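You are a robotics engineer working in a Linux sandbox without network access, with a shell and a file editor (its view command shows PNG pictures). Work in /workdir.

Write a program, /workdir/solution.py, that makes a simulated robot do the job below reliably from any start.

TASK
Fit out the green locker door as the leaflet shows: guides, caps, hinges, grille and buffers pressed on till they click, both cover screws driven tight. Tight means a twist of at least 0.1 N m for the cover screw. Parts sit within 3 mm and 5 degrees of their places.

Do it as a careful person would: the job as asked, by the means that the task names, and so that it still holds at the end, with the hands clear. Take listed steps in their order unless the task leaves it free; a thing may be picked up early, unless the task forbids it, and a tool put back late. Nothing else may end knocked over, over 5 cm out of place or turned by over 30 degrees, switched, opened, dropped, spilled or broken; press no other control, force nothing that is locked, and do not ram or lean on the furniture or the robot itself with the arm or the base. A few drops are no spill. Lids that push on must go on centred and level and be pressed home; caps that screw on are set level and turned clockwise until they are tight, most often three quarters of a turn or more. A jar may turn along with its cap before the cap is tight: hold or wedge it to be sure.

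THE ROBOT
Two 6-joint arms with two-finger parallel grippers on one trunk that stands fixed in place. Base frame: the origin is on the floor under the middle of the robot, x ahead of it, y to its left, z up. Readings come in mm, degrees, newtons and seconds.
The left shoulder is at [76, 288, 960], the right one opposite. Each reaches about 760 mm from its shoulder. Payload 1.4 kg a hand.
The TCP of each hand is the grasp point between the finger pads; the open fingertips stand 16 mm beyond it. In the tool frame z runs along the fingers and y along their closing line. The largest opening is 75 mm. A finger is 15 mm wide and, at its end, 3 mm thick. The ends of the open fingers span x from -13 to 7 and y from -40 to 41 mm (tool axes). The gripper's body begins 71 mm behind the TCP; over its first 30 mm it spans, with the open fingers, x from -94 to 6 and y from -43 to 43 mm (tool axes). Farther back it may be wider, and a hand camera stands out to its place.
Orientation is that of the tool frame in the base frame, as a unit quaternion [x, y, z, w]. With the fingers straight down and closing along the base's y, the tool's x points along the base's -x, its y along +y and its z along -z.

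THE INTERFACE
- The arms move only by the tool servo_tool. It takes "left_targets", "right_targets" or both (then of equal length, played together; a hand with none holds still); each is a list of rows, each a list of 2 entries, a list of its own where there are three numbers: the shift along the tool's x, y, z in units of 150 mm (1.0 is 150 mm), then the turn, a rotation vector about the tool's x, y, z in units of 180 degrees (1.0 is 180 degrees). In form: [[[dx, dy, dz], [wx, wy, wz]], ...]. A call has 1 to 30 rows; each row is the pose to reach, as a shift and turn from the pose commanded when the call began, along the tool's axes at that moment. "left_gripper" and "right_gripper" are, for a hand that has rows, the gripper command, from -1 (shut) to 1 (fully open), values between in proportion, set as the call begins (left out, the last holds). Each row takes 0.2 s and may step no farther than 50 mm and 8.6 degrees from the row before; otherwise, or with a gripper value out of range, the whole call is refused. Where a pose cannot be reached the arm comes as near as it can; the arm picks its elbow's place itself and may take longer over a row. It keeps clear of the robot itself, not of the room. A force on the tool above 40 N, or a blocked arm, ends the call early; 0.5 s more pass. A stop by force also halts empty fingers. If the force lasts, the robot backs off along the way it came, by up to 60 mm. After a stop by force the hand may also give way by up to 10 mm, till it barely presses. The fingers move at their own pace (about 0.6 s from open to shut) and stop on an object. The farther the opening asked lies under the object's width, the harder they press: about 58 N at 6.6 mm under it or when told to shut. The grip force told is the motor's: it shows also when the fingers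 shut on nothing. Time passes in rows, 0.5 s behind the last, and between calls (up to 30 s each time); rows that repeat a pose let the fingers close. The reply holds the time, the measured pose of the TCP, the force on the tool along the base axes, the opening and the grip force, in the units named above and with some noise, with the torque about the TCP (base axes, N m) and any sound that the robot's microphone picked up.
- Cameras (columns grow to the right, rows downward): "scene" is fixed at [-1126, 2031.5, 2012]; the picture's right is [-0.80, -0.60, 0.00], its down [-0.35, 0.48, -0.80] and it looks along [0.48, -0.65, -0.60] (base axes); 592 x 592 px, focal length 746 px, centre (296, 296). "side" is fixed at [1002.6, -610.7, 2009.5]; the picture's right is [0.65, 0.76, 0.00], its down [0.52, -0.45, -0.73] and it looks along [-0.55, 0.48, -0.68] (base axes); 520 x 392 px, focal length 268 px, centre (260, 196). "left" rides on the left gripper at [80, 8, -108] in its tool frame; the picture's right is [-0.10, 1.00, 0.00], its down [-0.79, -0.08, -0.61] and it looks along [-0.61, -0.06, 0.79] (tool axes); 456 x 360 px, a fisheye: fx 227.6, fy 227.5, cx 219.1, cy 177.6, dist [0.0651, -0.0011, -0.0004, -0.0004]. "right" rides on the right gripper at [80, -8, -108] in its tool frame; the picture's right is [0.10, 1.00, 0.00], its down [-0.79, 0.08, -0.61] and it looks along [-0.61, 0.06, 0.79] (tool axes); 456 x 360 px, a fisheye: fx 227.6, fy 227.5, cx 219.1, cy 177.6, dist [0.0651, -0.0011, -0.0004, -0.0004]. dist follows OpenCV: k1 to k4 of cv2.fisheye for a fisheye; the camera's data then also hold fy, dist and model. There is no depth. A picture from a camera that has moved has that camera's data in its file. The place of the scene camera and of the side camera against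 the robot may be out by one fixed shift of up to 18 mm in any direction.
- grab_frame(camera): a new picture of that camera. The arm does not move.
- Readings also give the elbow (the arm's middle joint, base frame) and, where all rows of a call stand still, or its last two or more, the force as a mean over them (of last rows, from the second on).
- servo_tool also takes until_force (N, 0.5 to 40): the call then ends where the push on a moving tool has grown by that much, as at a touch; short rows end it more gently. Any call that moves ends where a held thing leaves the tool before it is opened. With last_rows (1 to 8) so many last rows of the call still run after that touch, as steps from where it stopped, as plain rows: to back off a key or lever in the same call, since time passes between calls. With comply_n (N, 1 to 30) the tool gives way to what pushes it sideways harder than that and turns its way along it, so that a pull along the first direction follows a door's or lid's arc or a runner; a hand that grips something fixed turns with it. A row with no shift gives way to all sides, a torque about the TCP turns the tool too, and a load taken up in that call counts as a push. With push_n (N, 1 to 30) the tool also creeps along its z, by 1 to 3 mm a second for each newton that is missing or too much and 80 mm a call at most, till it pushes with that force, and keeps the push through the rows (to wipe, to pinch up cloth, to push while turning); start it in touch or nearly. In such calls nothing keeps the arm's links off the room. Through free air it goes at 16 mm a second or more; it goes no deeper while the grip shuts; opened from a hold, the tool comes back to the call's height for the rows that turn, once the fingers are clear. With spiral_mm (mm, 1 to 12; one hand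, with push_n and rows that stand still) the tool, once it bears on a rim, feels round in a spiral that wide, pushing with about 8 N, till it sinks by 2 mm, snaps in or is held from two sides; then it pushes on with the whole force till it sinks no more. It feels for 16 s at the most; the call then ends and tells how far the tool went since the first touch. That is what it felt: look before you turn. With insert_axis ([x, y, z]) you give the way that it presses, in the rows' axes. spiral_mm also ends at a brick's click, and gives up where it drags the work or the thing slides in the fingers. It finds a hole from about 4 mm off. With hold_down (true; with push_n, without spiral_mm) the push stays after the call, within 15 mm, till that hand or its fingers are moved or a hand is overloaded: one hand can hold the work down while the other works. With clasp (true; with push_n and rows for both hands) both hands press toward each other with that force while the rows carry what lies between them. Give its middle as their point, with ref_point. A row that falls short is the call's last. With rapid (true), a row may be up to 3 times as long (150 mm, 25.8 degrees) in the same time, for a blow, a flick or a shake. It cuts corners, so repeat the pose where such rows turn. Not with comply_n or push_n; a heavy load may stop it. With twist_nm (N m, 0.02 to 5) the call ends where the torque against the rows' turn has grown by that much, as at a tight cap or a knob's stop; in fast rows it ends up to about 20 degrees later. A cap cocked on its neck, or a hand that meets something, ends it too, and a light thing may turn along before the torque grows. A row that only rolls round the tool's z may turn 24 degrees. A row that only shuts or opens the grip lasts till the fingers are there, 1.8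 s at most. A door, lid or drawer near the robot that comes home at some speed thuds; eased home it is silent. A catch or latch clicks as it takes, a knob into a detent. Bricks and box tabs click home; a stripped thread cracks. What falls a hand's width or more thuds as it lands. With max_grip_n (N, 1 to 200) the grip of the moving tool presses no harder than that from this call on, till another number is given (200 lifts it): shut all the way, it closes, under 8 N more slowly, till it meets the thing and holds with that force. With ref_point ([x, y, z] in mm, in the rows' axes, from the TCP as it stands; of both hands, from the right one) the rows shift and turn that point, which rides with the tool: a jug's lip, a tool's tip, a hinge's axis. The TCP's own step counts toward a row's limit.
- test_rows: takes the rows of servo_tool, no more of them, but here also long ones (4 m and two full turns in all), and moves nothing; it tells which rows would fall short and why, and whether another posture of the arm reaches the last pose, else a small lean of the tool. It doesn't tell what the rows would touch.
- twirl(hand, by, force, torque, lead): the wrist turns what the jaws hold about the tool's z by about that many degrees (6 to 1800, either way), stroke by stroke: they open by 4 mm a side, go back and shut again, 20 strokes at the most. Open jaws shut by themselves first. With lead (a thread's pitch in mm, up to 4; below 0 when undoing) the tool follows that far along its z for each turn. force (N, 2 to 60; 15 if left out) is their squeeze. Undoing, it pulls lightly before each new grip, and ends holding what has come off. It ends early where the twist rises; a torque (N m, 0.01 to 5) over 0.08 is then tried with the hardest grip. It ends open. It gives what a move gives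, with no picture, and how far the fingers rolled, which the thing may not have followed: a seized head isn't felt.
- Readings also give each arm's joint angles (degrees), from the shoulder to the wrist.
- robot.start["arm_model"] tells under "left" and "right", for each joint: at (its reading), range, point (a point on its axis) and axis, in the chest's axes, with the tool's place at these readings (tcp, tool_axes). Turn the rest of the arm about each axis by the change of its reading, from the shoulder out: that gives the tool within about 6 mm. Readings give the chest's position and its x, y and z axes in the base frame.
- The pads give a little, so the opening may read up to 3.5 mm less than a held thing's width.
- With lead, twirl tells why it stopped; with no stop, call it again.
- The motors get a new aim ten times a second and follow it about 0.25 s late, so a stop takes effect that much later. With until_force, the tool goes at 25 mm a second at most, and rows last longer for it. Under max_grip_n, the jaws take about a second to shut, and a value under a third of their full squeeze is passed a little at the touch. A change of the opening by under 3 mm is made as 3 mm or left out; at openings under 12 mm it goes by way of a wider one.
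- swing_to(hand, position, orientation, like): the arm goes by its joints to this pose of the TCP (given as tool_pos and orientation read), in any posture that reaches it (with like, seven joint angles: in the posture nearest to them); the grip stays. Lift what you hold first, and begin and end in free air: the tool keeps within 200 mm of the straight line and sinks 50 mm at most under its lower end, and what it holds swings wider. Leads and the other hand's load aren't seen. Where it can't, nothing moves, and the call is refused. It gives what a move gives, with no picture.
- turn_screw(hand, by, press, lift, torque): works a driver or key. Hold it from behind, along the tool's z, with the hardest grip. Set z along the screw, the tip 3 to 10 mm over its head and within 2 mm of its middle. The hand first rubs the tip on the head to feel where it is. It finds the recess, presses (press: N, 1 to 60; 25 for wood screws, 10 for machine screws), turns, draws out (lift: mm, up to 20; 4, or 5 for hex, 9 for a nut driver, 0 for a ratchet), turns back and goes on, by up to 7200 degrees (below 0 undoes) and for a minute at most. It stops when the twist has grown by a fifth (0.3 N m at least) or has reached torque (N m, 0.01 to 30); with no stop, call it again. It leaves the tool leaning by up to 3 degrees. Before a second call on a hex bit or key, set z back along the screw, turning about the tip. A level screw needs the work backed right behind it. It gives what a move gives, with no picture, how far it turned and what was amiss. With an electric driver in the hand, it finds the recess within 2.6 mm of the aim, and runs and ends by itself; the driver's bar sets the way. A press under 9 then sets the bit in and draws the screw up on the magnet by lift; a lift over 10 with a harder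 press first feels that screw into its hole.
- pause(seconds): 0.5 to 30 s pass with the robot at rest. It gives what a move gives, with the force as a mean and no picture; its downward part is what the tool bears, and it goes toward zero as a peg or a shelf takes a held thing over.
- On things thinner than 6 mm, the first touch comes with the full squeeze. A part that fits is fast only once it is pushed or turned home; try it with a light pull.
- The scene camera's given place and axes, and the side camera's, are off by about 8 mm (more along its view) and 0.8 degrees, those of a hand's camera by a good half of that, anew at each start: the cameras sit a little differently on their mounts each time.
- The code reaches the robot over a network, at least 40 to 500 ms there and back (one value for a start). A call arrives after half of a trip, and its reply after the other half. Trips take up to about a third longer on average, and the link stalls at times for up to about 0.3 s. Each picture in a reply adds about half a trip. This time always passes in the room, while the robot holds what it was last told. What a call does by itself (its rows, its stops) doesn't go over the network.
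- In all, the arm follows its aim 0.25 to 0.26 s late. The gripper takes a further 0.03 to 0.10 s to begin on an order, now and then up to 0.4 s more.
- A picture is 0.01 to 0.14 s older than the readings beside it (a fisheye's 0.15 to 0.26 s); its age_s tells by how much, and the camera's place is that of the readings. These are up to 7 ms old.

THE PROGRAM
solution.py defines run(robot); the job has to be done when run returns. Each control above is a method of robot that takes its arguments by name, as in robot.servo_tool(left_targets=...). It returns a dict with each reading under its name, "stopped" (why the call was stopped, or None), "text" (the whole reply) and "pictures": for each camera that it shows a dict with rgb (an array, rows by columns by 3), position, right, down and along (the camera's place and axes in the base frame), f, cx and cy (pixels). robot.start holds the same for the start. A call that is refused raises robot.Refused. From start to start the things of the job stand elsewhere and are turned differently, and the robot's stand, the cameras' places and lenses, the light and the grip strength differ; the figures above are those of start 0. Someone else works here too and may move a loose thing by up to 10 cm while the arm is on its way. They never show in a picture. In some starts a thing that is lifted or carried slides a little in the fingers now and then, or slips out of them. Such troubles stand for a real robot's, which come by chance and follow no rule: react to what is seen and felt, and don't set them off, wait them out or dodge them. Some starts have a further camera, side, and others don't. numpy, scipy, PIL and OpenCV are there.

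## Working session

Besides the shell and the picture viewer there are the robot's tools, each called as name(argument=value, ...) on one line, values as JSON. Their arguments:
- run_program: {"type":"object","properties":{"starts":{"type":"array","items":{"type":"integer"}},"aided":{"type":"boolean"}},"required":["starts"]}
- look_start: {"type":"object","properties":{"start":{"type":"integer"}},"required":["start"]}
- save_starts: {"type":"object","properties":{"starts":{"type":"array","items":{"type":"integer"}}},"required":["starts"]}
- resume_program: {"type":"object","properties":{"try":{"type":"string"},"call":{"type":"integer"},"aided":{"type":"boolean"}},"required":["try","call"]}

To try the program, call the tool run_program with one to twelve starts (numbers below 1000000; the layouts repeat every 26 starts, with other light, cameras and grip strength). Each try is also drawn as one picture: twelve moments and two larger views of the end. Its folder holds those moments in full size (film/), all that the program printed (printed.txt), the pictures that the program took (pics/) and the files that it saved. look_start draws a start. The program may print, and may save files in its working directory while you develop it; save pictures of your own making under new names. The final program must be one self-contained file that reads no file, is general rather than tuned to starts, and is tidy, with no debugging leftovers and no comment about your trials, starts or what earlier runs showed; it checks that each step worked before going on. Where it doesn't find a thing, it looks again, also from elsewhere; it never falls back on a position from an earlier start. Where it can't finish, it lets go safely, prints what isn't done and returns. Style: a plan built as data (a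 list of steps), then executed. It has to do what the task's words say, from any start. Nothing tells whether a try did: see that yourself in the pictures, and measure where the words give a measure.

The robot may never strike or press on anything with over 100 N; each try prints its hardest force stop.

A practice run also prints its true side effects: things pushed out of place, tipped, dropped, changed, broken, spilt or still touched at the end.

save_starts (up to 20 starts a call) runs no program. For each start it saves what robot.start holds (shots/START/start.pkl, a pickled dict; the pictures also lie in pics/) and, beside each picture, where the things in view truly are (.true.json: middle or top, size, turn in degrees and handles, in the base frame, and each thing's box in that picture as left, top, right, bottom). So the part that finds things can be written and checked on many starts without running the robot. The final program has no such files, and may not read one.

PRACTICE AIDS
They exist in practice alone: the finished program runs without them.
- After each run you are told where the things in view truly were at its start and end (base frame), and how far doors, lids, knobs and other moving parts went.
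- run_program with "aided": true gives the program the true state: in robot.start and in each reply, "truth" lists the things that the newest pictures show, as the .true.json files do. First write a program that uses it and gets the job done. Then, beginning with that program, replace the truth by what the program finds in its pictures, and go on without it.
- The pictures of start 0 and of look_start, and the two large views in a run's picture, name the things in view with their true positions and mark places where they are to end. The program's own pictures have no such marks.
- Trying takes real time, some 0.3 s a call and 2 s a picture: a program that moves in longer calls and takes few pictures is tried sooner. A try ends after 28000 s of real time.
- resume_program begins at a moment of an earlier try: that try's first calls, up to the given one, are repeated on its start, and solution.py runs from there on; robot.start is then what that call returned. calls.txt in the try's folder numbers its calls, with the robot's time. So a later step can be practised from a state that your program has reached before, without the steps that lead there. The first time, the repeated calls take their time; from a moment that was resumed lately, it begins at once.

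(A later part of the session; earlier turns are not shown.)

```bash
cd /workdir; cat src/60_bench.py dev/dbg.py dev/x1.py dev/t.sh dev/m.py; cat src/99_debug.py
```

```text
# ---------------------------------------------------------------- what the cameras see

CLEAR_OF_HAND = ((0, 0), (456, 280))


@dataclass(eq=False)
class Part:
    kind: Kind
    pose: np.ndarray
    score: float = 0.0
    merit: float = 0.0
    sharpness: float = 0.0
    level: bool = False
    sure: bool = True
    seen_close: bool = False
    fitted: bool = False
    seat: np.ndarray | None = None

    @property
    def body(self):
        return self.kind.model, self.pose

    @property
    def centre(self):
        return carry(self.pose, self.kind.centre)


class View:
    """A picture from a hand, with the pose and the opening of that hand."""

    def __init__(self, arm, picture):
        self.arm, self.lens, self.pose, self.gap = arm, arm.lens, arm.pose, arm.gap
        self.joints, self.slack = arm.joints, arm.slack
        self.images = {1: picture["rgb"].astype(np.float32)}

    def image(self, scale):
        if scale not in self.images:
            self.images[scale] = cv2.resize(self.images[1], None, fx=1 / scale, fy=1 / scale, interpolation=cv2.INTER_AREA)
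        return self.images[scale]

    @property
    def camera(self):
        return self.pose @ self.arm.mount

    def blind(self):
        """Where the hand, or the edge of the lens, hides the room."""
        hidden = self.draw([], None, 1, 1).label[RIM:-RIM, RIM:-RIM] > 0
        hidden[CLEAR_OF_HAND[1][1] - 20:] = True
        hidden |= self.lens.table(1, 1)[2, RIM:-RIM, RIM:-RIM] < np.cos(np.radians(60))
        return cv2.dilate(hidden.astype(np.uint8), np.ones((7, 7))) > 0

    def sees(self, points):
        u, v = np.clip(self.project(points), 0, self.lens.size - 1).astype(int).T
        return ~self.blind[v, u] & (np.minimum(np.minimum(u, v), self.lens.size[0] - 1 - u) > 0)

    def project(self, points):
        return self.lens.project(carry(inverse(self.camera), points))

    def plan(self, values, grid):
        """Values of the pixels, summed into the cells of a grid in the room."""
        pixels = self.project(grid).astype(np.float32)
        (a, b), (c, d) = np.moveaxis(np.gradient(pixels, axis=(0, 1)), -1, 1)
        return (cv2.remap(values, pixels, None, cv2.INTER_LINEAR).T * np.abs(a * d - b * c).T).T

    def draw(self, bodies, window, scale=1, fine=2):
        """A drawing of these bodies, and after them the hand."""
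        eye = inverse(self.camera)
        bodies = bodies + gripper_bodies(self.arm.hand, self.pose, self.gap)
        return Drawing(self.lens, [(model, eye @ pose) for model, pose in bodies], window, scale, fine)

    def window(self, model, pose, margin=8):
        pixels = self.project(carry(pose, model.outline))
        return pixels.min(0) - margin, pixels.max(0) + margin


def fit_mount(arm, views):
    """Find how the camera sits on its hand, from the fingers in its pictures."""
    given, step = nudged(arm.mount, np.array([0, 0, 0, 0, 0.5, 0])), np.zeros(6)
    for scale in (8, 4, 4, 2, 2, 1, 1):
        arm.mount = nudged(given, step)
        found = [(view.draw([], CLEAR_OF_HAND, scale).marks(view.image(scale), [1, 2]), frame((0, view.gap / 2, 0)))
                 for view in views]
        step, _ = least_squares(lambda x: np.concatenate(
            [marks.errors(arm.lens, inverse(nudged(given, x)) @ pose) for marks, pose in found]) / (1 + len(views)),
            [5, 4, 5, 0.3, 0.3, 0.3], step)
    arm.mount = nudged(given, step)


def fit_view(view, landmarks, others, prior, scales):
    """Move the view's pose till the landmarks lie where the picture shows them. Gives the information and the share that agree."""
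    guess, step = view.pose, np.zeros(6)
    for scale in scales:
        marks = view.draw(landmarks + others, CLEAR_OF_HAND, scale).marks(view.image(scale), range(len(landmarks)))

        def errors(x):
            return marks.errors(view.lens, inverse(nudged(guess, x) @ view.arm.mount) @ landmarks[0][1]) / 3

        step, information = least_squares(errors, prior, step, knee=0.8)
        view.pose = nudged(guess, step)
    return information, np.sum(np.abs(errors(step)) < 0.6) / (len(marks.spreads) + 10)


def fit_body(model, guess, views, others, prior, scales):
    """The pose near the guess at which the views show a body; others(view) lists what else is there.

    The body's size is left a little free, so that it does not decide how far away the body is."""
    middle, step = carry(guess, model.middle), np.zeros(7)
    prior = block_diag(prior if np.ndim(prior) == 2 else np.diag(np.square(prior)), 1.5 ** 2)
    for scale in scales:
        pose, found = nudged(guess, step[:6], middle), []
        for view in views:
            drawing = view.draw([(model, pose)] + others(view), view.window(model, pose, 4 + 2 * scale), scale)
            found.append((view.lens, inverse(view.camera), drawing.marks(view.image(scale), [0])))

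        def errors(x):
            moved = nudged(guess, x[:6], middle) @ frame(-model.middle * x[6] / 100, np.eye(3) * (1 + x[6] / 100))
            return np.concatenate([marks.errors(lens, eye @ moved) / 2 for lens, eye, marks in found])

        step, _ = least_squares(errors, prior, step, knee=1.2, rounds=3)
    log("      size %.1f" % step[6]) if len(views) == 1 and 0 else 0  #DBG
    return nudged(guess, step[:6], middle)


def level_grid(low, high, cell, height):
    grid = np.moveaxis(np.mgrid[low[0]:high[0]:cell, low[1]:high[1]:cell], 0, -1)
    return np.dstack([grid, np.broadcast_to(height, grid.shape[:2])])


def best_rectangle(plan, grid, low, high, headings):
    """The most that a rectangle can cover of a plan, and its pose there."""
    cell, best = grid[1, 0, 0] - grid[0, 0, 0], []
    around = np.moveaxis(np.mgrid[-40:41, -40:41], 0, -1) * cell
    for heading in headings:
        spots = around @ rot(heading * Z)[:2, :2]
        inside = ((spots > low) & (spots < high)).all(-1).astype(np.float32)
        scores = cv2.filter2D(plan, -1, inside, borderType=cv2.BORDER_CONSTANT)
        best.append((scores.max(), frame(grid[np.unravel_index(scores.argmax(), scores.shape)], heading * Z)))
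    return max(best, key=first)


def find_kit(views):
    """The pose of the kit, in the frame of the views, at which the door best covers the green in their pictures."""
    masks, found = [], []
    for view in views:
        red, green, blue = np.moveaxis(cv2.blur(view.image(1) + 8, (3, 3)), -1, 0)
        masks.append(np.clip((green / np.maximum(red, blue) - 1.06) * 20, -1, 1) * ~view.blind)
    for height in range(670, 870, 10):
        grid = level_grid((150, -600), (950, 600), 6, height)
        plan = sum(view.plan(mask, grid) for view, mask in zip(views, masks))
        found.append(best_rectangle(plan, grid, DOOR.low[:2], DOOR.high[:2], range(-32, 33, 4)))
    score, pose = max(found, key=first)
    return shifted(pose, -DOOR.middle) if score > 8000 else None
import numpy as np,time
np.set_printoptions(precision=1,suppress=True,linewidth=200)
LOG=None;T0=time.time()
SKIP=('left_','right_','chest','head','time_s','left joints','right joints')
def log(*a,**k):
    global LOG
    if LOG is None: LOG=open('trace.txt','w')
    print(*a,file=LOG,flush=True,**k)
def extra(r): return ' | '.join(l for l in r['text'].split('\n') if l and not l.startswith(SKIP+('stop',)))
def trace(arm,rows,options):
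    r=arm.reply;h=arm.hand
    log('%6.1f'%r['time_s'],h[0],len(rows),{k.split('_',1)[1] if k.startswith(h) else k:np.round(v,2).tolist() for k,v in options.items() if k!='insert_axis'},arm.pose[:3,3],'F',arm.force,'Mz',r[h+'_ft_torque'][2],'gap',arm.gap,r[h+'_grip_force'],(r['stopped'] or '')[:110],extra(r))
N=[0]
def show(bench,view,part,tag):
    import cv2,lib,os
    from shape import overlay
    os.makedirs('o',exist_ok=True);N[0]+=1
    eye=lib.inverse(view.camera);c=view.project(part.centre);h=max(28,min(150,part.kind.model.radius*1.3*228/np.linalg.norm(view.camera[:3,3]-part.centre)))
    B=[part.body]+lib.FURNITURE+lib.gripper_bodies(view.arm.hand,view.pose,view.gap)+[p.body for p in bench.parts if p.fitted and p.kind is not part.kind]
    im=overlay(view.lens,view.image(1),[(m,eye@T) for m,T in B],(c-h,c+h),max(1,int(round(130/h))),[0,1],gamma=.9)
    cv2.putText(im,'%d %s'%(N[0],tag),(2,12),0,.45,(0,255,255),1)
    cv2.imwrite('o/%03d%s.png'%(N[0],tag),im);log('   pic',N[0],'call',getattr(bench.robot,'n',0))
def describe(R,hold,tool):
    if hold is None: return ''
    G=len(R.grips.poses);g=hold%G
    return '%s p%d pad%d pitch%d sl%d'%('lr'[hold//G],R.grips.pinches[g],g//72%6,np.degrees(np.arctan2(-tool[2,0],-tool[2,2])),np.degrees(np.arcsin(tool[2,1])))
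class Counted:
    def __init__(s,robot,n=0): s.r=robot;s.n=n;s.start=robot.start;s.Refused=robot.Refused;s.truth={}
    def __getattr__(s,k):
        f=getattr(s.r,k)
        def g(**kw):
            r=f(**kw);s.n+=1;return r
        return g
def kind_named(n):
    import lib;return lib.KINDS[n]
def save(f,name,k):
    import pickle,copyreg,lib
    copyreg.pickle(lib.Kind,lambda k:(kind_named,(k.name,)))
    R=f.robot;T=[a.lens.tables for a in f.arms];f.robot=None
    for a in f.arms: a.robot=None;a.lens.tables={}
    pickle.dump((f,k,R.n),open(name,'wb'));f.robot=R
    for a,t in zip(f.arms,T): a.robot=R;a.lens.tables=t
def dev_run(robot,steps=None,resume=None,goon=True):
    import lib,pickle,traceback
    if resume:
        f,k0,n=pickle.load(open(resume,'rb'));f.robot=R=Counted(robot,n)
        for a in f.arms: a.robot=R;a.read(robot.start)
    else:
        R=Counted(robot);f=lib.Fitter(R);k0=0;f.survey()
        log('# surveyed',len(f.parts),'real %.0f cpu %.0f'%(time.time()-T0,time.process_time()))
    bad=[]
    for k,st in enumerate(lib.PLAN):
        if k<k0 or (steps is not None and k not in steps): continue
        save(f,'state%02d.pkl'%k,k);log('# %d %s %s call %d real %.0f cpu %.0f'%(k,st.action,st.name,R.n,time.time()-T0,time.process_time()))
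        try: getattr(f,st.action)(st)
        except Exception as e:
            log('# FAILED',traceback.format_exc() if not isinstance(e,lib.Trouble) else e);bad.append('%d %s'%(k,e))
            try: f.finish()
            except Exception: log(traceback.format_exc())
            if not goon or len(bad)>3: break
    f.finish();save(f,'state99.pkl',99);log('# end real %.0f cpu %.0f'%(time.time()-T0,time.process_time()));print('failed:',bad)
from lib import *
import lib,dbg
def circle(r0,r1,n,a0=0):
    t=np.arange(1,n+1)/n;r=r0+(r1-r0)*t;a=a0+2*np.pi*t
    return np.c_[r*np.cos(a),r*np.sin(a),0*t]
def line(a,amp):
    s=np.array([.35,.7,1,.7,.35,0,-.35,-.7,-1,-.5,0])*amp
    return np.outer(s,[np.cos(np.radians(a)),np.sin(np.radians(a)),0])
def insert(self,arm,step,room,seat0,leans):
    if step.name not in TEST: return OLD(self,arm,step,room,seat0,leans)
    part,load=arm.load.part,arm.load;entry=-room.tight.clearance(carry(seat0,part.kind.filling));rng=np.random.default_rng(1)
    for k in range(10):
        m=('s8','ring3','rose3','s12','ring6')[k%5]
        view=self.hover(arm,room,seat0,entry+5);seat=self.seat_on(step.on,view,seat0)
        a=rng.uniform(0,6.28);d=np.array([np.cos(a),np.sin(a),0])*(1.6 if step.name=='barrel' else 2.2)
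        tool=seat@inverse(load.pose);arm.ease_to(shifted(tool,d+(entry+.5)*Z),25)
        H=lambda:carry(arm.pose@load.pose-seat,part.kind.centre)
        arm.push(3,5);h0=H();t=arm.reply['time_s'];c=arm.pose[:3,3].copy()
        try:
            if h0[2]>entry-3:
                if m[0]=='s': arm.push(8,5,spiral_mm=int(m[1:]))
                else:
                    P=[circle(.5,1.6,10),circle(1.6,2.4,14),circle(2.4,3.2,18),circle(3.2,4,22)] if m[1]=='i' else [line(a,3.5) for a in(0,90,45,135,22,112,67,157)]
                    for p in P:
                        arm.stir(p+(c-arm.pose[:3,3])*[1,1,0],int(m[-1]));log('   stir',H())
                        if H()[2]<entry-3: break
            log('TRIAL',step.name,m,'d',d[:2],'h0',h0,'end',H(),'OK' if H()[2]<entry-3 else 'no','%.0fs'%(arm.reply['time_s']-t))
            arm.push(1,3);arm.glide(shifted(arm.pose,(entry+3-H()[2])*Z),30)
        except Mishap as e: log('TRIAL',m,e);self.back_off()
    load.hold=None;self.lay_down(arm,room,self.resting_place(arm,room));part.fitted=True
TEST=('barrel','dead bolt');OLD=Fitter.insert;Fitter.insert=insert
# t.sh RUNDIR FROM TO : the steps' log without the routine lines
sed -n "/^# ${2:-0} /,/^# ${3:-end} /p" /workdir/runs/$1*/trace.txt | grep -v -E -e '^ +[0-9.]+ [lr] [0-9]+ \{(.gripper.: -?[0-9.]+)?\} .*[0-9] +$' -e '   way [0-9]+ 0$' -e '   pic ' -e '      rough' ${X:+-e "$X"} | sed -e 's/  */ /g' -e 's/\[ /[/g' -e "s/'//g" -e 's/stopped in row [0-9]* ([a-z]* hand): //' -e 's/; the commanded pose is now.* the [a-z]* tool went/ went/' | cut -c1-${W:-200}
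import sys,glob,cv2
from mont import mont
d=glob.glob('/workdir/runs/'+sys.argv[1]+'*')[0];fs=sorted(glob.glob(d+'/o/*.png'))
ks=[]
for a in sys.argv[2:]:
    if '-' in a: x,y=map(int,a.split('-'));ks+=range(x,y+1)
    elif a.isdigit(): ks.append(int(a))
    else: ks+=[int(f.split('/')[-1][:3]) for f in fs if a in f.split('/')[-1]]
ims=[]
for k in ks:
    for f in fs:
        if int(f.split('/')[-1][:3])==k:
            im=cv2.imread(f);s=260/max(im.shape[:2]);ims.append(cv2.resize(im,None,fx=s,fy=s,interpolation=cv2.INTER_AREA))
mont(ims,'/workdir/v/a.png',min(5,len(ims)),1)
import sys; sys.path.insert(0, '/workdir/dev')  #DBG
from dbg import trace, log, show, describe  #DBG
```

View /workdir/start0/pics/000_side.png

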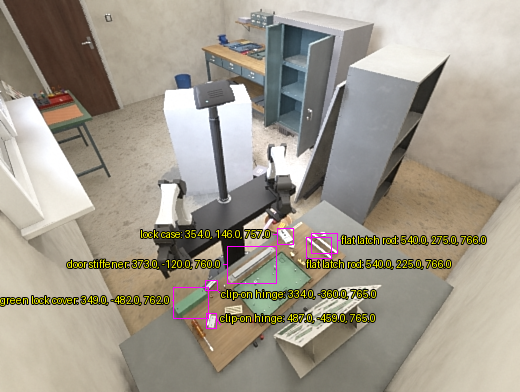

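```bash
cd /workdir/runs; ls -d 024*; for d in 024*; do echo $d; grep TRIAL $d/trace.txt | sed -e 's/  */ /g' | cut -c1-130; done
```

```text
024_start12
024_start15
024_start4
024_start8
024_start12
TRIAL barrel s8 d [-1.6 -0.1] h0 [-1.8 -0.5 7.9] end [ 0.2 -1.6 7.5] no 17s
TRIAL barrel ring3 d [ 1.5 -0.5] h0 [2.9 0.9 8.5] end [7.6 2.2 8.7] no 15s
TRIAL barrel rose3 d [1. 1.3] h0 [0.6 1.2 9.3] end [0.4 1.3 8.6] no 22s
TRIAL barrel s12 d [ 1.5 -0.5] h0 [ 0.1 -0. 5.5] end [ 0.1 -0. 5.5] OK 0s
TRIAL barrel ring6 d [-0.6 1.5] h0 [-0.2 2.6 9.3] end [3. 3.9 8.5] no 15s
TRIAL barrel s8 d [-1.4 0.7] h0 [-1.6 0.4 9.1] end [ 0.7 -1.1 7.9] no 17s
TRIAL barrel ring3 d [ 0.7 -1.4] h0 [ 0.6 -2.3 8.8] end [ 2.7 -0.6 8.2] no 15s
TRIAL barrel rose3 d [-1.3 0.9] h0 [-0.2 1.7 9. ] end [0.7 1.3 8.1] no 22s
TRIAL barrel s12 d [-1.5 -0.5] h0 [-1.8 -0.2 7.5] end [ 0.1 -0.6 6.9] no 17s
TRIAL barrel ring6 d [1.6 0.3] h0 [ 2. -0. 9.5] end [4.1 1. 8.5] no 15s
TRIAL dead bolt s8 d [-2.2 -0.2] h0 [-2.1 -1. 7.8] end [-0.2 -2.2 7. ] no 17s
TRIAL dead bolt ring3 d [ 2.1 -0.7] h0 [ 2.5 -0.9 8.5] end [ 8.3 -1. 8.4] no 15s
TRIAL dead bolt rose3 d [1.4 1.7] h0 [2.3 2. 7.5] end [3.5 2.7 6.9] no 22s
TRIAL dead bolt s12 d [ 2.1 -0.7] h0 [0.6 0.4 3.7] end [0.6 0.4 3.7] OK 0s
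TRIAL dead bolt ring6 d [-0.8 2. ] h0 [-0.5 2.2 4.7] end [-0.5 2.2 4.7] OK 0s
TRIAL dead bolt s8 d [-1.9 1. ] h0 [-1.8 1.3 4. ] end [-1.8 1.3 4. ] OK 0s
TRIAL dead bolt ring3 d [ 1. -1.9] h0 [ 0.8 -1.7 9.5] end [ 4.3 -2.5 10.2] no 15s
TRIAL dead bolt rose3 d [-1.9 1.2] h0 [-2.4 1.5 5.5] end [-2.2 1.9 3.4] OK 3s
TRIAL dead bolt s12 d [-2.1 -0.7] h0 [-3.3 0.1 5.6] end [-2.5 -0.9 2.5] OK 17s
TRIAL dead bolt ring6 d [2.2 0.4] h0 [1.5 0.7 7.9] end [5.1 1.3 7.6] no 15s
024_start15
TRIAL barrel s8 d [-1.6 -0.1] h0 [-1.2 -0.6 8.5] end [-1.5 1.2 0.1] OK 11s
TRIAL barrel ring3 d [ 1.5 -0.5] h0 [ 1.5 0.2 10.1] end [ 7.7 -0.9 10.2] no 16s
TRIAL barrel rose3 d [1. 1.3] h0 [0.8 1.1 8.8] end [0.9 0.4 8.6] no 25s
TRIAL barrel s12 d [ 1.5 -0.5] h0 [ 1.3 -0.3 9.2] end [ 1.8 -2.5 8.4] no 17s
TRIAL barrel ring6 d [-0.6 1.5] h0 [-0.1 2.2 9.1] end [2.4 1.8 9.1] no 17s
TRIAL barrel s8 d [-1.4 0.7] h0 [-1.3 0.4 6.1] end [-1.3 0.4 6.1] OK 0s
TRIAL barrel ring3 d [ 0.7 -1.4] h0 [ 1.7 -2. 10.1] end [ 5.8 -2.3 9.9] no 16s
TRIAL barrel rose3 d [-1.3 0.9] h0 [-0.6 1.2 9.7] end [-1.1 0.6 9.6] no 25s
TRIAL barrel s12 d [-1.5 -0.5] h0 [-1.9 -0.2 9.7] end [-0.3 -1.9 1.3] OK 9s
TRIAL barrel ring6 d [1.6 0.3] h0 [ 1.9 -0.3 10. ] end [ 3.9 -0.1 9.2] no 16s
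TRIAL dead bolt s8 d [-2.2 -0.2] h0 [-1.6 0.4 2.1] end [-1.6 0.4 2.1] OK 0s
TRIAL dead bolt ring3 d [ 2.1 -0.7] h0 [ 3.8 -2.2 7.7] end [ 7.9 -3. 7.3] no 16s
TRIAL dead bolt rose3 d [1.4 1.7] h0 [1.9 3.8 7.8] end [1.8 2.9 7.2] no 25s
TRIAL dead bolt s12 d [ 2.1 -0.7] h0 [ 1.2 -1. 8.2] end [ 0.5 -0.1 2.3] OK 3s
TRIAL dead bolt ring6 d [-0.8 2. ] h0 [-0.1 1.4 5.3] end [-0.3 1.3 2. ] OK 3s
TRIAL dead bolt s8 d [-1.9 1. ] h0 [-1.5 0.8 4.8] end [-1.5 0.8 4.8] OK 0s
TRIAL dead bolt ring3 d [ 1. -1.9] h0 [ 0.7 -1.3 8. ] end [ 6. -1.7 7.5] no 16s
TRIAL dead bolt rose3 d [-1.9 1.2] h0 [-3.7 2.8 7.3] end [-1.8 1.3 1.2] OK 3s
TRIAL dead bolt s12 d [-2.1 -0.7] h0 [-2.3 -0.8 7.4] end [-1.9 -0.1 4.3] OK 17s
TRIAL dead bolt ring6 d [2.2 0.4] h0 [2.4 0.3 7.7] end [ 7.1 -1.3 6.3] no 16s
024_start4
TRIAL barrel s8 d [-1.6 -0.1] h0 [-1.8 -0.3 9.8] end [ 0.8 -1.9 8.6] no 17s
TRIAL barrel ring3 d [ 1.5 -0.5] h0 [2.2 1. 9.9] end [5.7 1.7 8.4] no 15s
TRIAL barrel rose3 d [1. 1.3] h0 [1.1 1. 9.3] end [2.3 1.9 9. ] no 22s
TRIAL barrel s12 d [ 1.5 -0.5] h0 [ 2.2 -1.4 9.3] end [-2.8 1. -0.8] OK 16s
TRIAL barrel ring6 d [-0.6 1.5] h0 [-1.2 1.5 9.3] end [0. 1.9 9. ] no 15s
TRIAL barrel s8 d [-1.4 0.7] h0 [-1.4 0.3 8.6] end [ 2.1 -0.3 0.5] OK 12s
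TRIAL barrel ring3 d [ 0.7 -1.4] h0 [ 1.6 -0.3 8.8] end [ 3. -0.3 8.5] no 15s
TRIAL barrel rose3 d [-1.3 0.9] h0 [-0.9 1.1 9.8] end [-0.4 1.7 8.3] no 22s
TRIAL barrel s12 d [-1.5 -0.5] h0 [-1.2 -0.3 8.3] end [0.7 0.7 7.7] no 17s
TRIAL barrel ring6 d [1.6 0.3] h0 [1.5 0.6 9.8] end [3.2 1.4 9. ] no 15s
TRIAL dead bolt s8 d [-2.2 -0.2] h0 [-3.1 -1.6 2.1] end [-3.1 -1.6 2.1] OK 0s
TRIAL dead bolt ring3 d [ 2.1 -0.7] h0 [ 0.9 -1.7 7.7] end [ 8.2 -3. 10.7] no 16s
TRIAL dead bolt rose3 d [1.4 1.7] h0 [-0.6 -0.3 2.3] end [-0.6 -0.3 2.3] OK 0s
TRIAL dead bolt s12 d [ 2.1 -0.7] h0 [ 2.1 -0.3 7.4] end [-3.3 -1.4 4.2] OK 17s
TRIAL dead bolt ring6 d [-0.8 2. ] h0 [-0.6 -0.9 2.5] end [-0.6 -0.9 2.5] OK 0s
TRIAL dead bolt s8 d [-1.9 1. ] h0 [-1.2 0.5 1. ] end [-1.2 0.5 1. ] OK 0s
TRIAL dead bolt ring3 d [ 1. -1.9] h0 [ 0.4 -3. 6.5] end [ 4.1 -4.1 7.9] no 15s
TRIAL dead bolt rose3 d [-1.9 1.2] h0 [-1. -0.3 2.6] end [-1. -0.3 2.6] OK 0s
TRIAL dead bolt s12 d [-2.1 -0.7] h0 [-2.6 -1.3 0.5] end [-2.6 -1.3 0.5] OK 0s
TRIAL dead bolt ring6 d [2.2 0.4] h0 [ 3.1 -1.6 6.9] end [ 7.2 -1.9 6.9] no 15s
024_start8
TRIAL barrel s8 d [-1.6 -0.1] h0 [-1.6 -0.4 8.7] end [ 0. 2.9 -0.1] OK 13s
TRIAL barrel ring3 d [ 1.5 -0.5] h0 [ 2.8 -0.1 8.9] end [4.8 2.4 8.7] no 17s
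TRIAL barrel rose3 d [1. 1.3] h0 [1.3 0.5 7.8] end [1.3 0.1 5.7] OK 20s
TRIAL barrel s12 d [ 1.5 -0.5] h0 [ 2.1 -0.5 9.3] end [ 3.7 -0.3 7.7] no 18s
TRIAL barrel ring6 d [-0.6 1.5] h0 [ 1. 2.9 10.3] end [3. 3. 8.3] no 17s
TRIAL barrel s8 d [-1.4 0.7] h0 [-1.3 1.4 8.6] end [-0.4 -0.2 6.8] no 17s
TRIAL barrel ring3 d [ 0.7 -1.4] h0 [ 0.3 -1.9 8.7] end [ 3.6 -1.4 9.1] no 17s
TRIAL barrel rose3 d [-1.3 0.9] h0 [-2.5 0.2 7.2] end [-1.7 1. 0.3] OK 6s
TRIAL barrel s12 d [-1.5 -0.5] h0 [-1.4 -0.4 8.2] end [-0.7 2.3 0.3] OK 13s
TRIAL barrel ring6 d [1.6 0.3] h0 [1.6 0.1 8. ] end [2.7 1.4 7.7] no 17s
TRIAL dead bolt s8 d [-2.2 -0.2] h0 [-1.4 -1.6 7.4] end [1.6 1.2 5. ] no 17s
TRIAL dead bolt ring3 d [ 2.1 -0.7] h0 [0.4 3.2 8.4] end [0.9 1.2 4.4] OK 7s
TRIAL dead bolt rose3 d [1.4 1.7] h0 [3.4 1.7 6.9] end [5.6 2.2 4.1] OK 10s
TRIAL dead bolt s12 d [ 2.1 -0.7] h0 [0.5 0.8 3.3] end [0.5 0.8 3.3] OK 0s
TRIAL dead bolt ring6 d [-0.8 2. ] h0 [0.8 1.8 8.5] end [ 6.5 -0.4 6.8] no 17s
TRIAL dead bolt s8 d [-1.9 1. ] h0 [-3. 0.4 3.7] end [-3. 0.4 3.7] OK 0s
TRIAL dead bolt ring3 d [ 1. -1.9] h0 [ 3.4 -3.6 9.4] end [ 7.5 -4.2 8.4] no 17s
TRIAL dead bolt rose3 d [-1.9 1.2] h0 [-0.4 1.5 4. ] end [-0.4 1.5 4. ] OK 0s
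TRIAL dead bolt s12 d [-2.1 -0.7] h0 [-0.3 -1.7 9.1] end [-6.6 -3.7 5.6] no 17s
TRIAL dead bolt ring6 d [2.2 0.4] h0 [6.3 0.3 8. ] end [11.3 0. 7.3] no 17s
```

```bash
cd /workdir; sh dev/t.sh 023_start9 0 6 | cut -c1-170 | head -120
```

```text
# 0 fit lock case call 62 real 126 cpu 74
 fetch 0.6 [-140.2 245.6 4.8] l p0 pad2 pitch4 sl0
 look [-0.6 0.6 0.6 0. 0.1 -0.1] ok 0.73
 recheck True 474/1.68/2.04 [0.2 -0.1 -0.4 -0. -0. -0.2] 410/1.52/1.62 398/1.52/2.17 444/1.70/2.41
 eased [0.1 -0.2 0.1 -0. -0.2 0.2]
 166.2 l 4 {push_n: 1.5} [-140.1 245.6 17.8] F [-0.2 -1.5 5.3] Mz 0.02 gap 65.8 0.0 
 deliver 0 [-55. 0. 2.8]
 look [-1.9 -1.5 -0.4 0.1 0.2 -0.2] ok 0.77
 inhand False 445/1.23/1.62 [-0.2 -0.4 -0.6 -0.8 -0. 0.1] 443/1.23/1.59 [-0.4 -0.5 -0.7 -0.9 0.4 -0.2]
 eased [0.2 -0. -0.9 -0.1 0.1 0.3]
 183.1 l 10 {push_n: 5.0} [-54.4 1.1 20.1] F [-1. 0.1 7. ] Mz 0.02 gap 49.7 51.5 
 height [0.3 -0. -1.3 -0.1 0.1 0.2] of 12.0
 184.8 l 5 {push_n: 1.0} [-54.4 1.1 20.1] F [-9.5 6.9 1.2] Mz 0.03 gap 49.7 51.2 
 height [0.3 0. -1.4 -0.1 0.1 0.2] of 12.0
 look [0.4 0.3 -0.2 0.1 -0. -0. ] ok 0.75
 inspect True False 404/1.49/1.68 [0.2 -0.2 -0.9 -0.5 -0.1 -0.2] 406/1.51/1.70 [0.1 -0.4 -1.3 -0.7 -0.1 -0.1]
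# 1 fit follower call 85 real 165 cpu 76
 fetch 0.3 [-64.9 224.9 12. ] l p0 pad2 pitch10 sl0
 look [-0.1 0.2 0.9 -0.1 -0.1 0. ] ok 0.69
 recheck True 33/0.65/0.84 [0.1 -0.1 -0.8 -0. 0.2 0.6] 17/0.29/0.46
 eased [0.8 -0.2 1. 0.2 0.1 0.1]
 deliver 0 [-55. 0. 2.8]
 213.4 l 13 {} [-51.4 9.6 89.4] F [-7.6 7.7 -0.1] Mz 0.07 gap 6.9 51.0 left hand out of reach, approached as far as the arm can: row 5 (row 5: joint 6 at its end (1 is at
 look [1.2 -0.3 0.3 -0.2 -0.1 0. ] ok 0.83
 inhand False 27/0.23/1.28 [0.8 0.8 0.7 1.8 -2.2 -0.9] 27/0.24/1.22 [-1.3 0.4 1.2 0.4 3.9 -1.1]
 MISHAP the follower sits badly in the fingers
 deliver None None
 look [0.2 -0. 0.2 -0.1 0. -0.1] ok 0.75
 inhand False 28/0.35/1.24 [-0.2 -0.1 -0.1 -0.1 0.4 0.6] 28/0.35/1.24 [0.6 1.7 -0.9 3.1 -0.5 1.3]
 232.4 l 7 {push_n: 2.0} [10.7 83.7 36.3] F [6.8 -2.3 3.3] Mz 0.04 gap 6.9 50.9 
 fetch 0.3 [11.2 84.1 14.4] l p0 pad2 pitch9 sl0
 look [-0.1 -0.3 0.3 -0.1 -0.1 -0.1] ok 0.72
 recheck True 63/0.70/1.76 [0.1 0.9 0.3 -0. 0. 0.2] 30/0.53/0.80
 eased [-3.3 2. -3.1 0.2 0.6 0.3]
 MISHAP the fingers missed the follower
 look [-0. -0.1 -0.4 -0.1 0.2 -0.1] ok 0.61
 look [0.1 -0.4 1.2 -0. -0.1 0.1] ok 0.73
 look [0.4 0.8 0. 0. -0. 0.1] ok 0.78
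 follower [9. 87. 15.] True 242/0.61/1.47 t0 241/0.61/1.48 t1 112/0.18/0.86 t178 111/0.18/0.85 t179
found follower [9. 87. 15.] 242/0.61/1.47 True
 fetch 0.3 [8.6 86.7 14.9] l p0 pad2 pitch24 sl0
 look [0.1 -0.1 0.4 -0.1 -0.1 -0. ] ok 0.68
 recheck True 60/0.54/1.76 [0.2 0.2 0.2 -0. 0. -0.1]
 eased [1.5 -0.5 1.6 -0.2 -0.3 0.3]
 deliver 0 [-55. -0. 2.8]
 look [-0.2 -0.2 -0.1 -0. -0. -0.1] ok 0.72
 inhand False 32/0.71/1.40 [1. -0.6 0.6 -1. -1.5 -0.3] 35/0.71/1.47 [-0. -0.6 1.1 -1.3 -0.8 -0.6]
 eased [-0.3 0.3 -0.2 -0.7 -1.3 -0.7]
 319.3 l 10 {push_n: 5.0} [-60.1 0.5 34.5] F [0.5 -0.5 7.7] Mz 0.0 gap 6.9 51.2 
 height [0.5 -0. -0.5 -0.7 -1.4 -0.9] of 9.0
 321.0 l 5 {push_n: 1.0} [-60. 0.5 34.4] F [-0.6 -1.1 3.7] Mz 0.05 gap 6.9 50.5 
 height [0.5 0. -0.5 -0.7 -1.3 -0.9] of 9.0
 look [0.1 -0.1 -0.4 0. 0.1 0.1] ok 0.58
 inspect True False 53/0.62/1.58 [0.3 -0.1 0.2 0. 0.7 -0.3] 53/0.62/1.52 [-0.2 -0. 0.6 -0. 1.3 -0.3]
# 2 fit barrel call 152 real 251 cpu 86
 fetch 0.3 [4.9 223.7 14.3] l p0 pad2 pitch5 sl0
 look [0.2 0.4 0.8 0.2 -0.1 -0. ] ok 0.64
 recheck True 52/0.97/1.49 [0.2 0.4 0.2 -0. -0. -1.1] 6/-0.48/0.66 19/0.09/0.71 32/0.40/1.23
 eased [0.1 0.5 -0.7 0.2 -0.3 0.1]
 deliver 0 [-55. 22. 2.8]
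 look [-1. -0.7 -0.6 0. 0.1 -0.1] ok 0.79
 inhand False 42/0.20/1.77 [-0.1 -1.5 -0.1 0.3 -0. 0.8] 42/0.21/1.77 [-0.1 -1.6 -0.3 0.3 0. 0.9]
 eased [-0.1 0.4 -0.1 0.5 0.3 0.8]
 355.3 l 10 {push_n: 5.0} [-55.2 24.5 39. ] F [-5.8 4.9 7.7] Mz 0.05 gap 14.3 50.7 
 height [-0.4 1.2 8. 0.6 0.3 0.8] of 8.8
 372.2 l 10 {push_n: 8.0, spiral_mm: 4} [-56.3 24.3 38.1] F [4.6 -4.1 10.3] Mz 0.06 gap 14.3 51.0 the left tool went since the first touch: [0.2, 0.3, 0.0]
 373.9 l 5 {push_n: 1.0} [-55.6 23.8 39.5] F [-7.7 7. 2.5] Mz -0.02 gap 14.3 50.7 
 height [-0.3 0.7 8.5 1. -0.9 -0.1] of 8.8
 MISHAP the barrel did not find its seat
 deliver 0 [-55. 22. 2.8]
 look [-0. 0.1 -0. -0.1 0. -0.1] ok 0.79
 inhand False 38/0.15/1.62 [-0.3 -0.3 -0.4 0.1 0.7 -0.5] 38/0.15/1.61 [-0.5 -0.5 -0.7 0.1 0.9 -0.8]
 eased [0.4 -0.5 0.7 -0.8 1. -0.1]
 389.6 l 10 {push_n: 5.0} [-54.9 24.5 33.5] F [-3.6 2.2 6.9] Mz -0.03 gap 14.3 50.9 
 height [-0.4 0.2 2.1 -0.6 1. -0.1] of 8.8
 406.5 l 10 {push_n: 8.0, spiral_mm: 4} [-53.8 26.9 29.8] F [-8.1 1.4 8.6] Mz 0.03 gap 14.3 50.5 the left tool went since the first touch: [0.6, 0.7, -2.5]
 408.3 l 5 {push_n: 1.0} [-53.6 26.5 31.2] F [-9.1 2.9 3.1] Mz 0.09 gap 14.3 51.0 
 height [1.1 1.6 -0.2 -1.8 0.5 0.1] of 8.8
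 look [0.1 -0.1 -0.1 0. -0. 0. ] ok 0.77
 inspect True False 27/0.55/0.87 [0.3 0.1 -0.1 0.5 -0. 0.1] 22/0.34/0.75 [0.6 2.7 2.5 4.9 -0.6 -0.3]
# 3 fit dead bolt call 190 real 344 cpu 90
 fetch inf [164.1 280.1 -4.6] l p1 pad4 pitch40 sl0
 rough [np.float64(0.4), np.float64(0.4), np.float64(0.4)]
 look [0.5 0.8 0.5 0. -0.2 -0.1] ok 0.56
 recheck True 68/0.93/1.12 [0.3 0.8 0.1 -0. 0. -0.9] 49/0.53/1.09 27/0.41/0.54 28/0.43/0.59
 eased [0.3 0.6 0.6 -0.1 0.1 -0.2]
 436.4 l 4 {push_n: 1.5} [157.5 279.7 5.3] F [-14. 0.2 8.5] Mz 0.07 gap 44.2 0.1 
 deliver None None
 look [-1.5 -1.1 0.4 0.1 0.2 -0.1] ok 0.55
 inhand False 44/0.54/1.12 [-0.1 -0.4 -1.2 -0.2 -1.3 1.2] 42/0.53/1.04 [1.4 -0.8 -2.9 -2.1 -3.5 0.8]
 449.9 l 7 {push_n: 2.0} [8.2 82.3 25.1] F [0.7 0.1 5.6] Mz 0.07 gap 37.3 50.5 
 fetch inf [11.5 84.4 9.6] l p1 pad3 pitch11 sl0
 rough [np.float64(0.4), np.float64(0.4), np.float64(0.4)]
 look [-0.5 0. -0.3 -0.1 0. -0. ] ok 0.68
 recheck True 48/0.72/1.07 [0.6 -0.9 0.1 0. -0. -1.3] 27/0.08/0.84 11/-0.15/0.43 19/-0.06/0.62
 eased [-0.9 0.4 -0.7 -0.1 -0.1 -0.1]
 467.6 l 4 {push_n: 1.5} [8.6 81.4 20.1] F [8.8 -4. 5. ] Mz 0.04 gap 44.4 0.1 
 deliver None None
 look [-0.3 -0.2 -0.2 0. -0. 0. ] ok 0.74
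 inhand False 65/0.36/1.64 [-0.2 0.5 0.4 -2.1 -0.7 0.8] 64/0.34/1.64 [-0.1 1.3 1.5 -1.8 -1. 1.3]
 481.8 l 7 {push_n: 2.0} [7.9 85.6 21. ] F [-9.5 6. 5.9] Mz 0.05 gap 37.3 51.1 
 fetch 2.9 [10.1 84. 9.6] r p1 pad4 pitch49 sl0
 look [-1. 0.7 0.2 0. 0. 0.3] ok 0.76
 recheck True 41/-0.09/1.76 [0.4 0.6 -0. -0. 0. -0.2] 27/-0.19/1.11 5/-0.48/0.69 0/-0.69/0.76
 eased [0.4 1.1 -0.5 0.6 0.2 0.4]
 505.4 r 4 {push_n: 1.5} [15.3 69.8 17.8] F [-6.8 -4.2 5.6] Mz -0.05 gap 29.7 0.1 
 deliver None [-168.9 -400.5 -0. ]
 look [-0.7 2.1 -0.2 -0.1 0.1 0.2] ok 0.73
 inhand False 27/0.77/1.24 [-1.3 0.2 -3. 2.5 1.2 0.4] 27/0.85/1.22 [-0.4 1.4 -6.2 6.1 -0.1 0.1]
 525.4 r 7 {push_n: 2.0} [-177.8 -405.4 29.9] F [2.8 -6. 2.9] Mz 0.07 gap 12.9 51.0 
 fetch 0.4 [-173.5 -396.2 7.7] r p0 pad2 pitch-9 sl0
 look [1.6 -0.3 0.7 -0.1 -0.2 -0.1] ok 0.75
 recheck True 43/1.27/0.97 [1.4 0.6 0.2 -0. -0. -1.8] 34/1.21/0.72 24/0.84/0.42 24/0.84/0.42
 eased [-0.3 0.3 0.3 0.1 0.1 -0.3]
 deliver 0 [-55. -26. 4.8]
 look [-1.2 0.4 -0.9 0.1 -0.1 0.2] ok 0.75
 inhand False 28/0.56/1.20 [-0.1 0.8 0.2 -0.2 -0.7 2.7] 28/0.57/1.22 [-0.1 0.5 0.1 -0.8 -0.7 2.2]
 eased [0.3 0.1 0.4 -0. -0.5 1.5]
 561.9 r 10 {push_n: 5.0} [-61.7 -25.9 38.5] F [9.5 4. 7.5] Mz 0.08 gap 12.7 51.4 
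 height [-0.3 0.9 6.7 0.2 -0.3 1.3] of 7.3
```

```bash
cd /workdir; cat dev/ed.py; sed -n 1,255p src/10_geometry.py | grep -n -E "^def |^class |^    def " ; grep -n -A14 "^def rested" src/64_finding.py
```

```text
def sub(p,*pairs):
    p='/workdir/src/'+p if not p.startswith('/') else p
    s=open(p).read()
    for a,b in zip(pairs[::2],pairs[1::2]):
        assert s.count(a)==1,(p,s.count(a),a)
        s=s.replace(a,b)
    open(p,'w').write(s)
def between(p,a,b,new):
    p='/workdir/src/'+p
    s=open(p).read();i=s.index(a);j=s.index(b,i) if b else len(s)
    open(p,'w').write(s[:i]+new+s[j:])
21:def first(items):
25:def unit(v):
30:def rot(vector):
35:def rotvec(matrix):
46:def frame(place=(0, 0, 0), turn=(0, 0, 0)):
54:def squared(pose):
60:def inverse(pose):
64:def carry(pose, points):
71:def shifted(pose, shift):
75:def nudged(pose, step, about=None):
82:def offset(pose, origin):
87:def blend(a, b, share):
91:def lever(arm, axes=np.eye(3)):
96:def angle_between(a, b):
100:def turn_onto(a, b):
108:def least_squares(residuals, prior, start=None, knee=2.0, rounds=6):
124:class Solid:
127:    def __init__(self, points, paint=None, holes=()):
139:    def edge_points(self, spacing):
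146:    def distance(self, points):
151:def box(xs, ys, zs, paint=None, holes=(), bevel=0.0):
159:def peg(centre, profile, paint=None, holes=(), axis=2, sides=16):
168:def rod(centre, radius, heights, paint=None, holes=(), axis=2, sides=16):
172:def span(half):
176:class Model:
179:    def __init__(self, *solids):
205:    def distance(self, points):
208:    def filling(self, spacing):
219:class Relief:
222:    def __init__(self, bodies, low, high, ground, cell=1.0):
228:    def add(self, model, pose):
232:    def add_solid(self, solid, pose):
243:    def grown(self, margin):
249:    def at(self, points):
253:    def clearance(self, points):
241:def rested(kind, pose):
242-    """The pose to which a part would sink and tip on the furniture."""
243-    leans = np.mgrid[-4:5, -4:5, 0:1].reshape(3, -1).T
244-    centre = carry(pose, kind.centre)
245-    for step in (4, 0.9, 0.2):
246-        turns = Rotation.from_rotvec(leans * step, degrees=True).as_matrix()
247-        sinks = GROUND.clearance((carry(pose, kind.filling) - centre) @ turns.swapaxes(1, 2) + centre)
248-        pose = nudged(pose, np.r_[0, 0, 0, leans[np.argmax(sinks - 1e-4 * np.abs(leans).sum(1))] * step], centre)
249-    return laid(kind, pose, centre)
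250-
251-
252-def settled(part, evidence):
253-    """The part in the nearest pose in which it would lie still on the furniture, if the views allow that."""
254-    other = part
255-    for _ in range(2):
```

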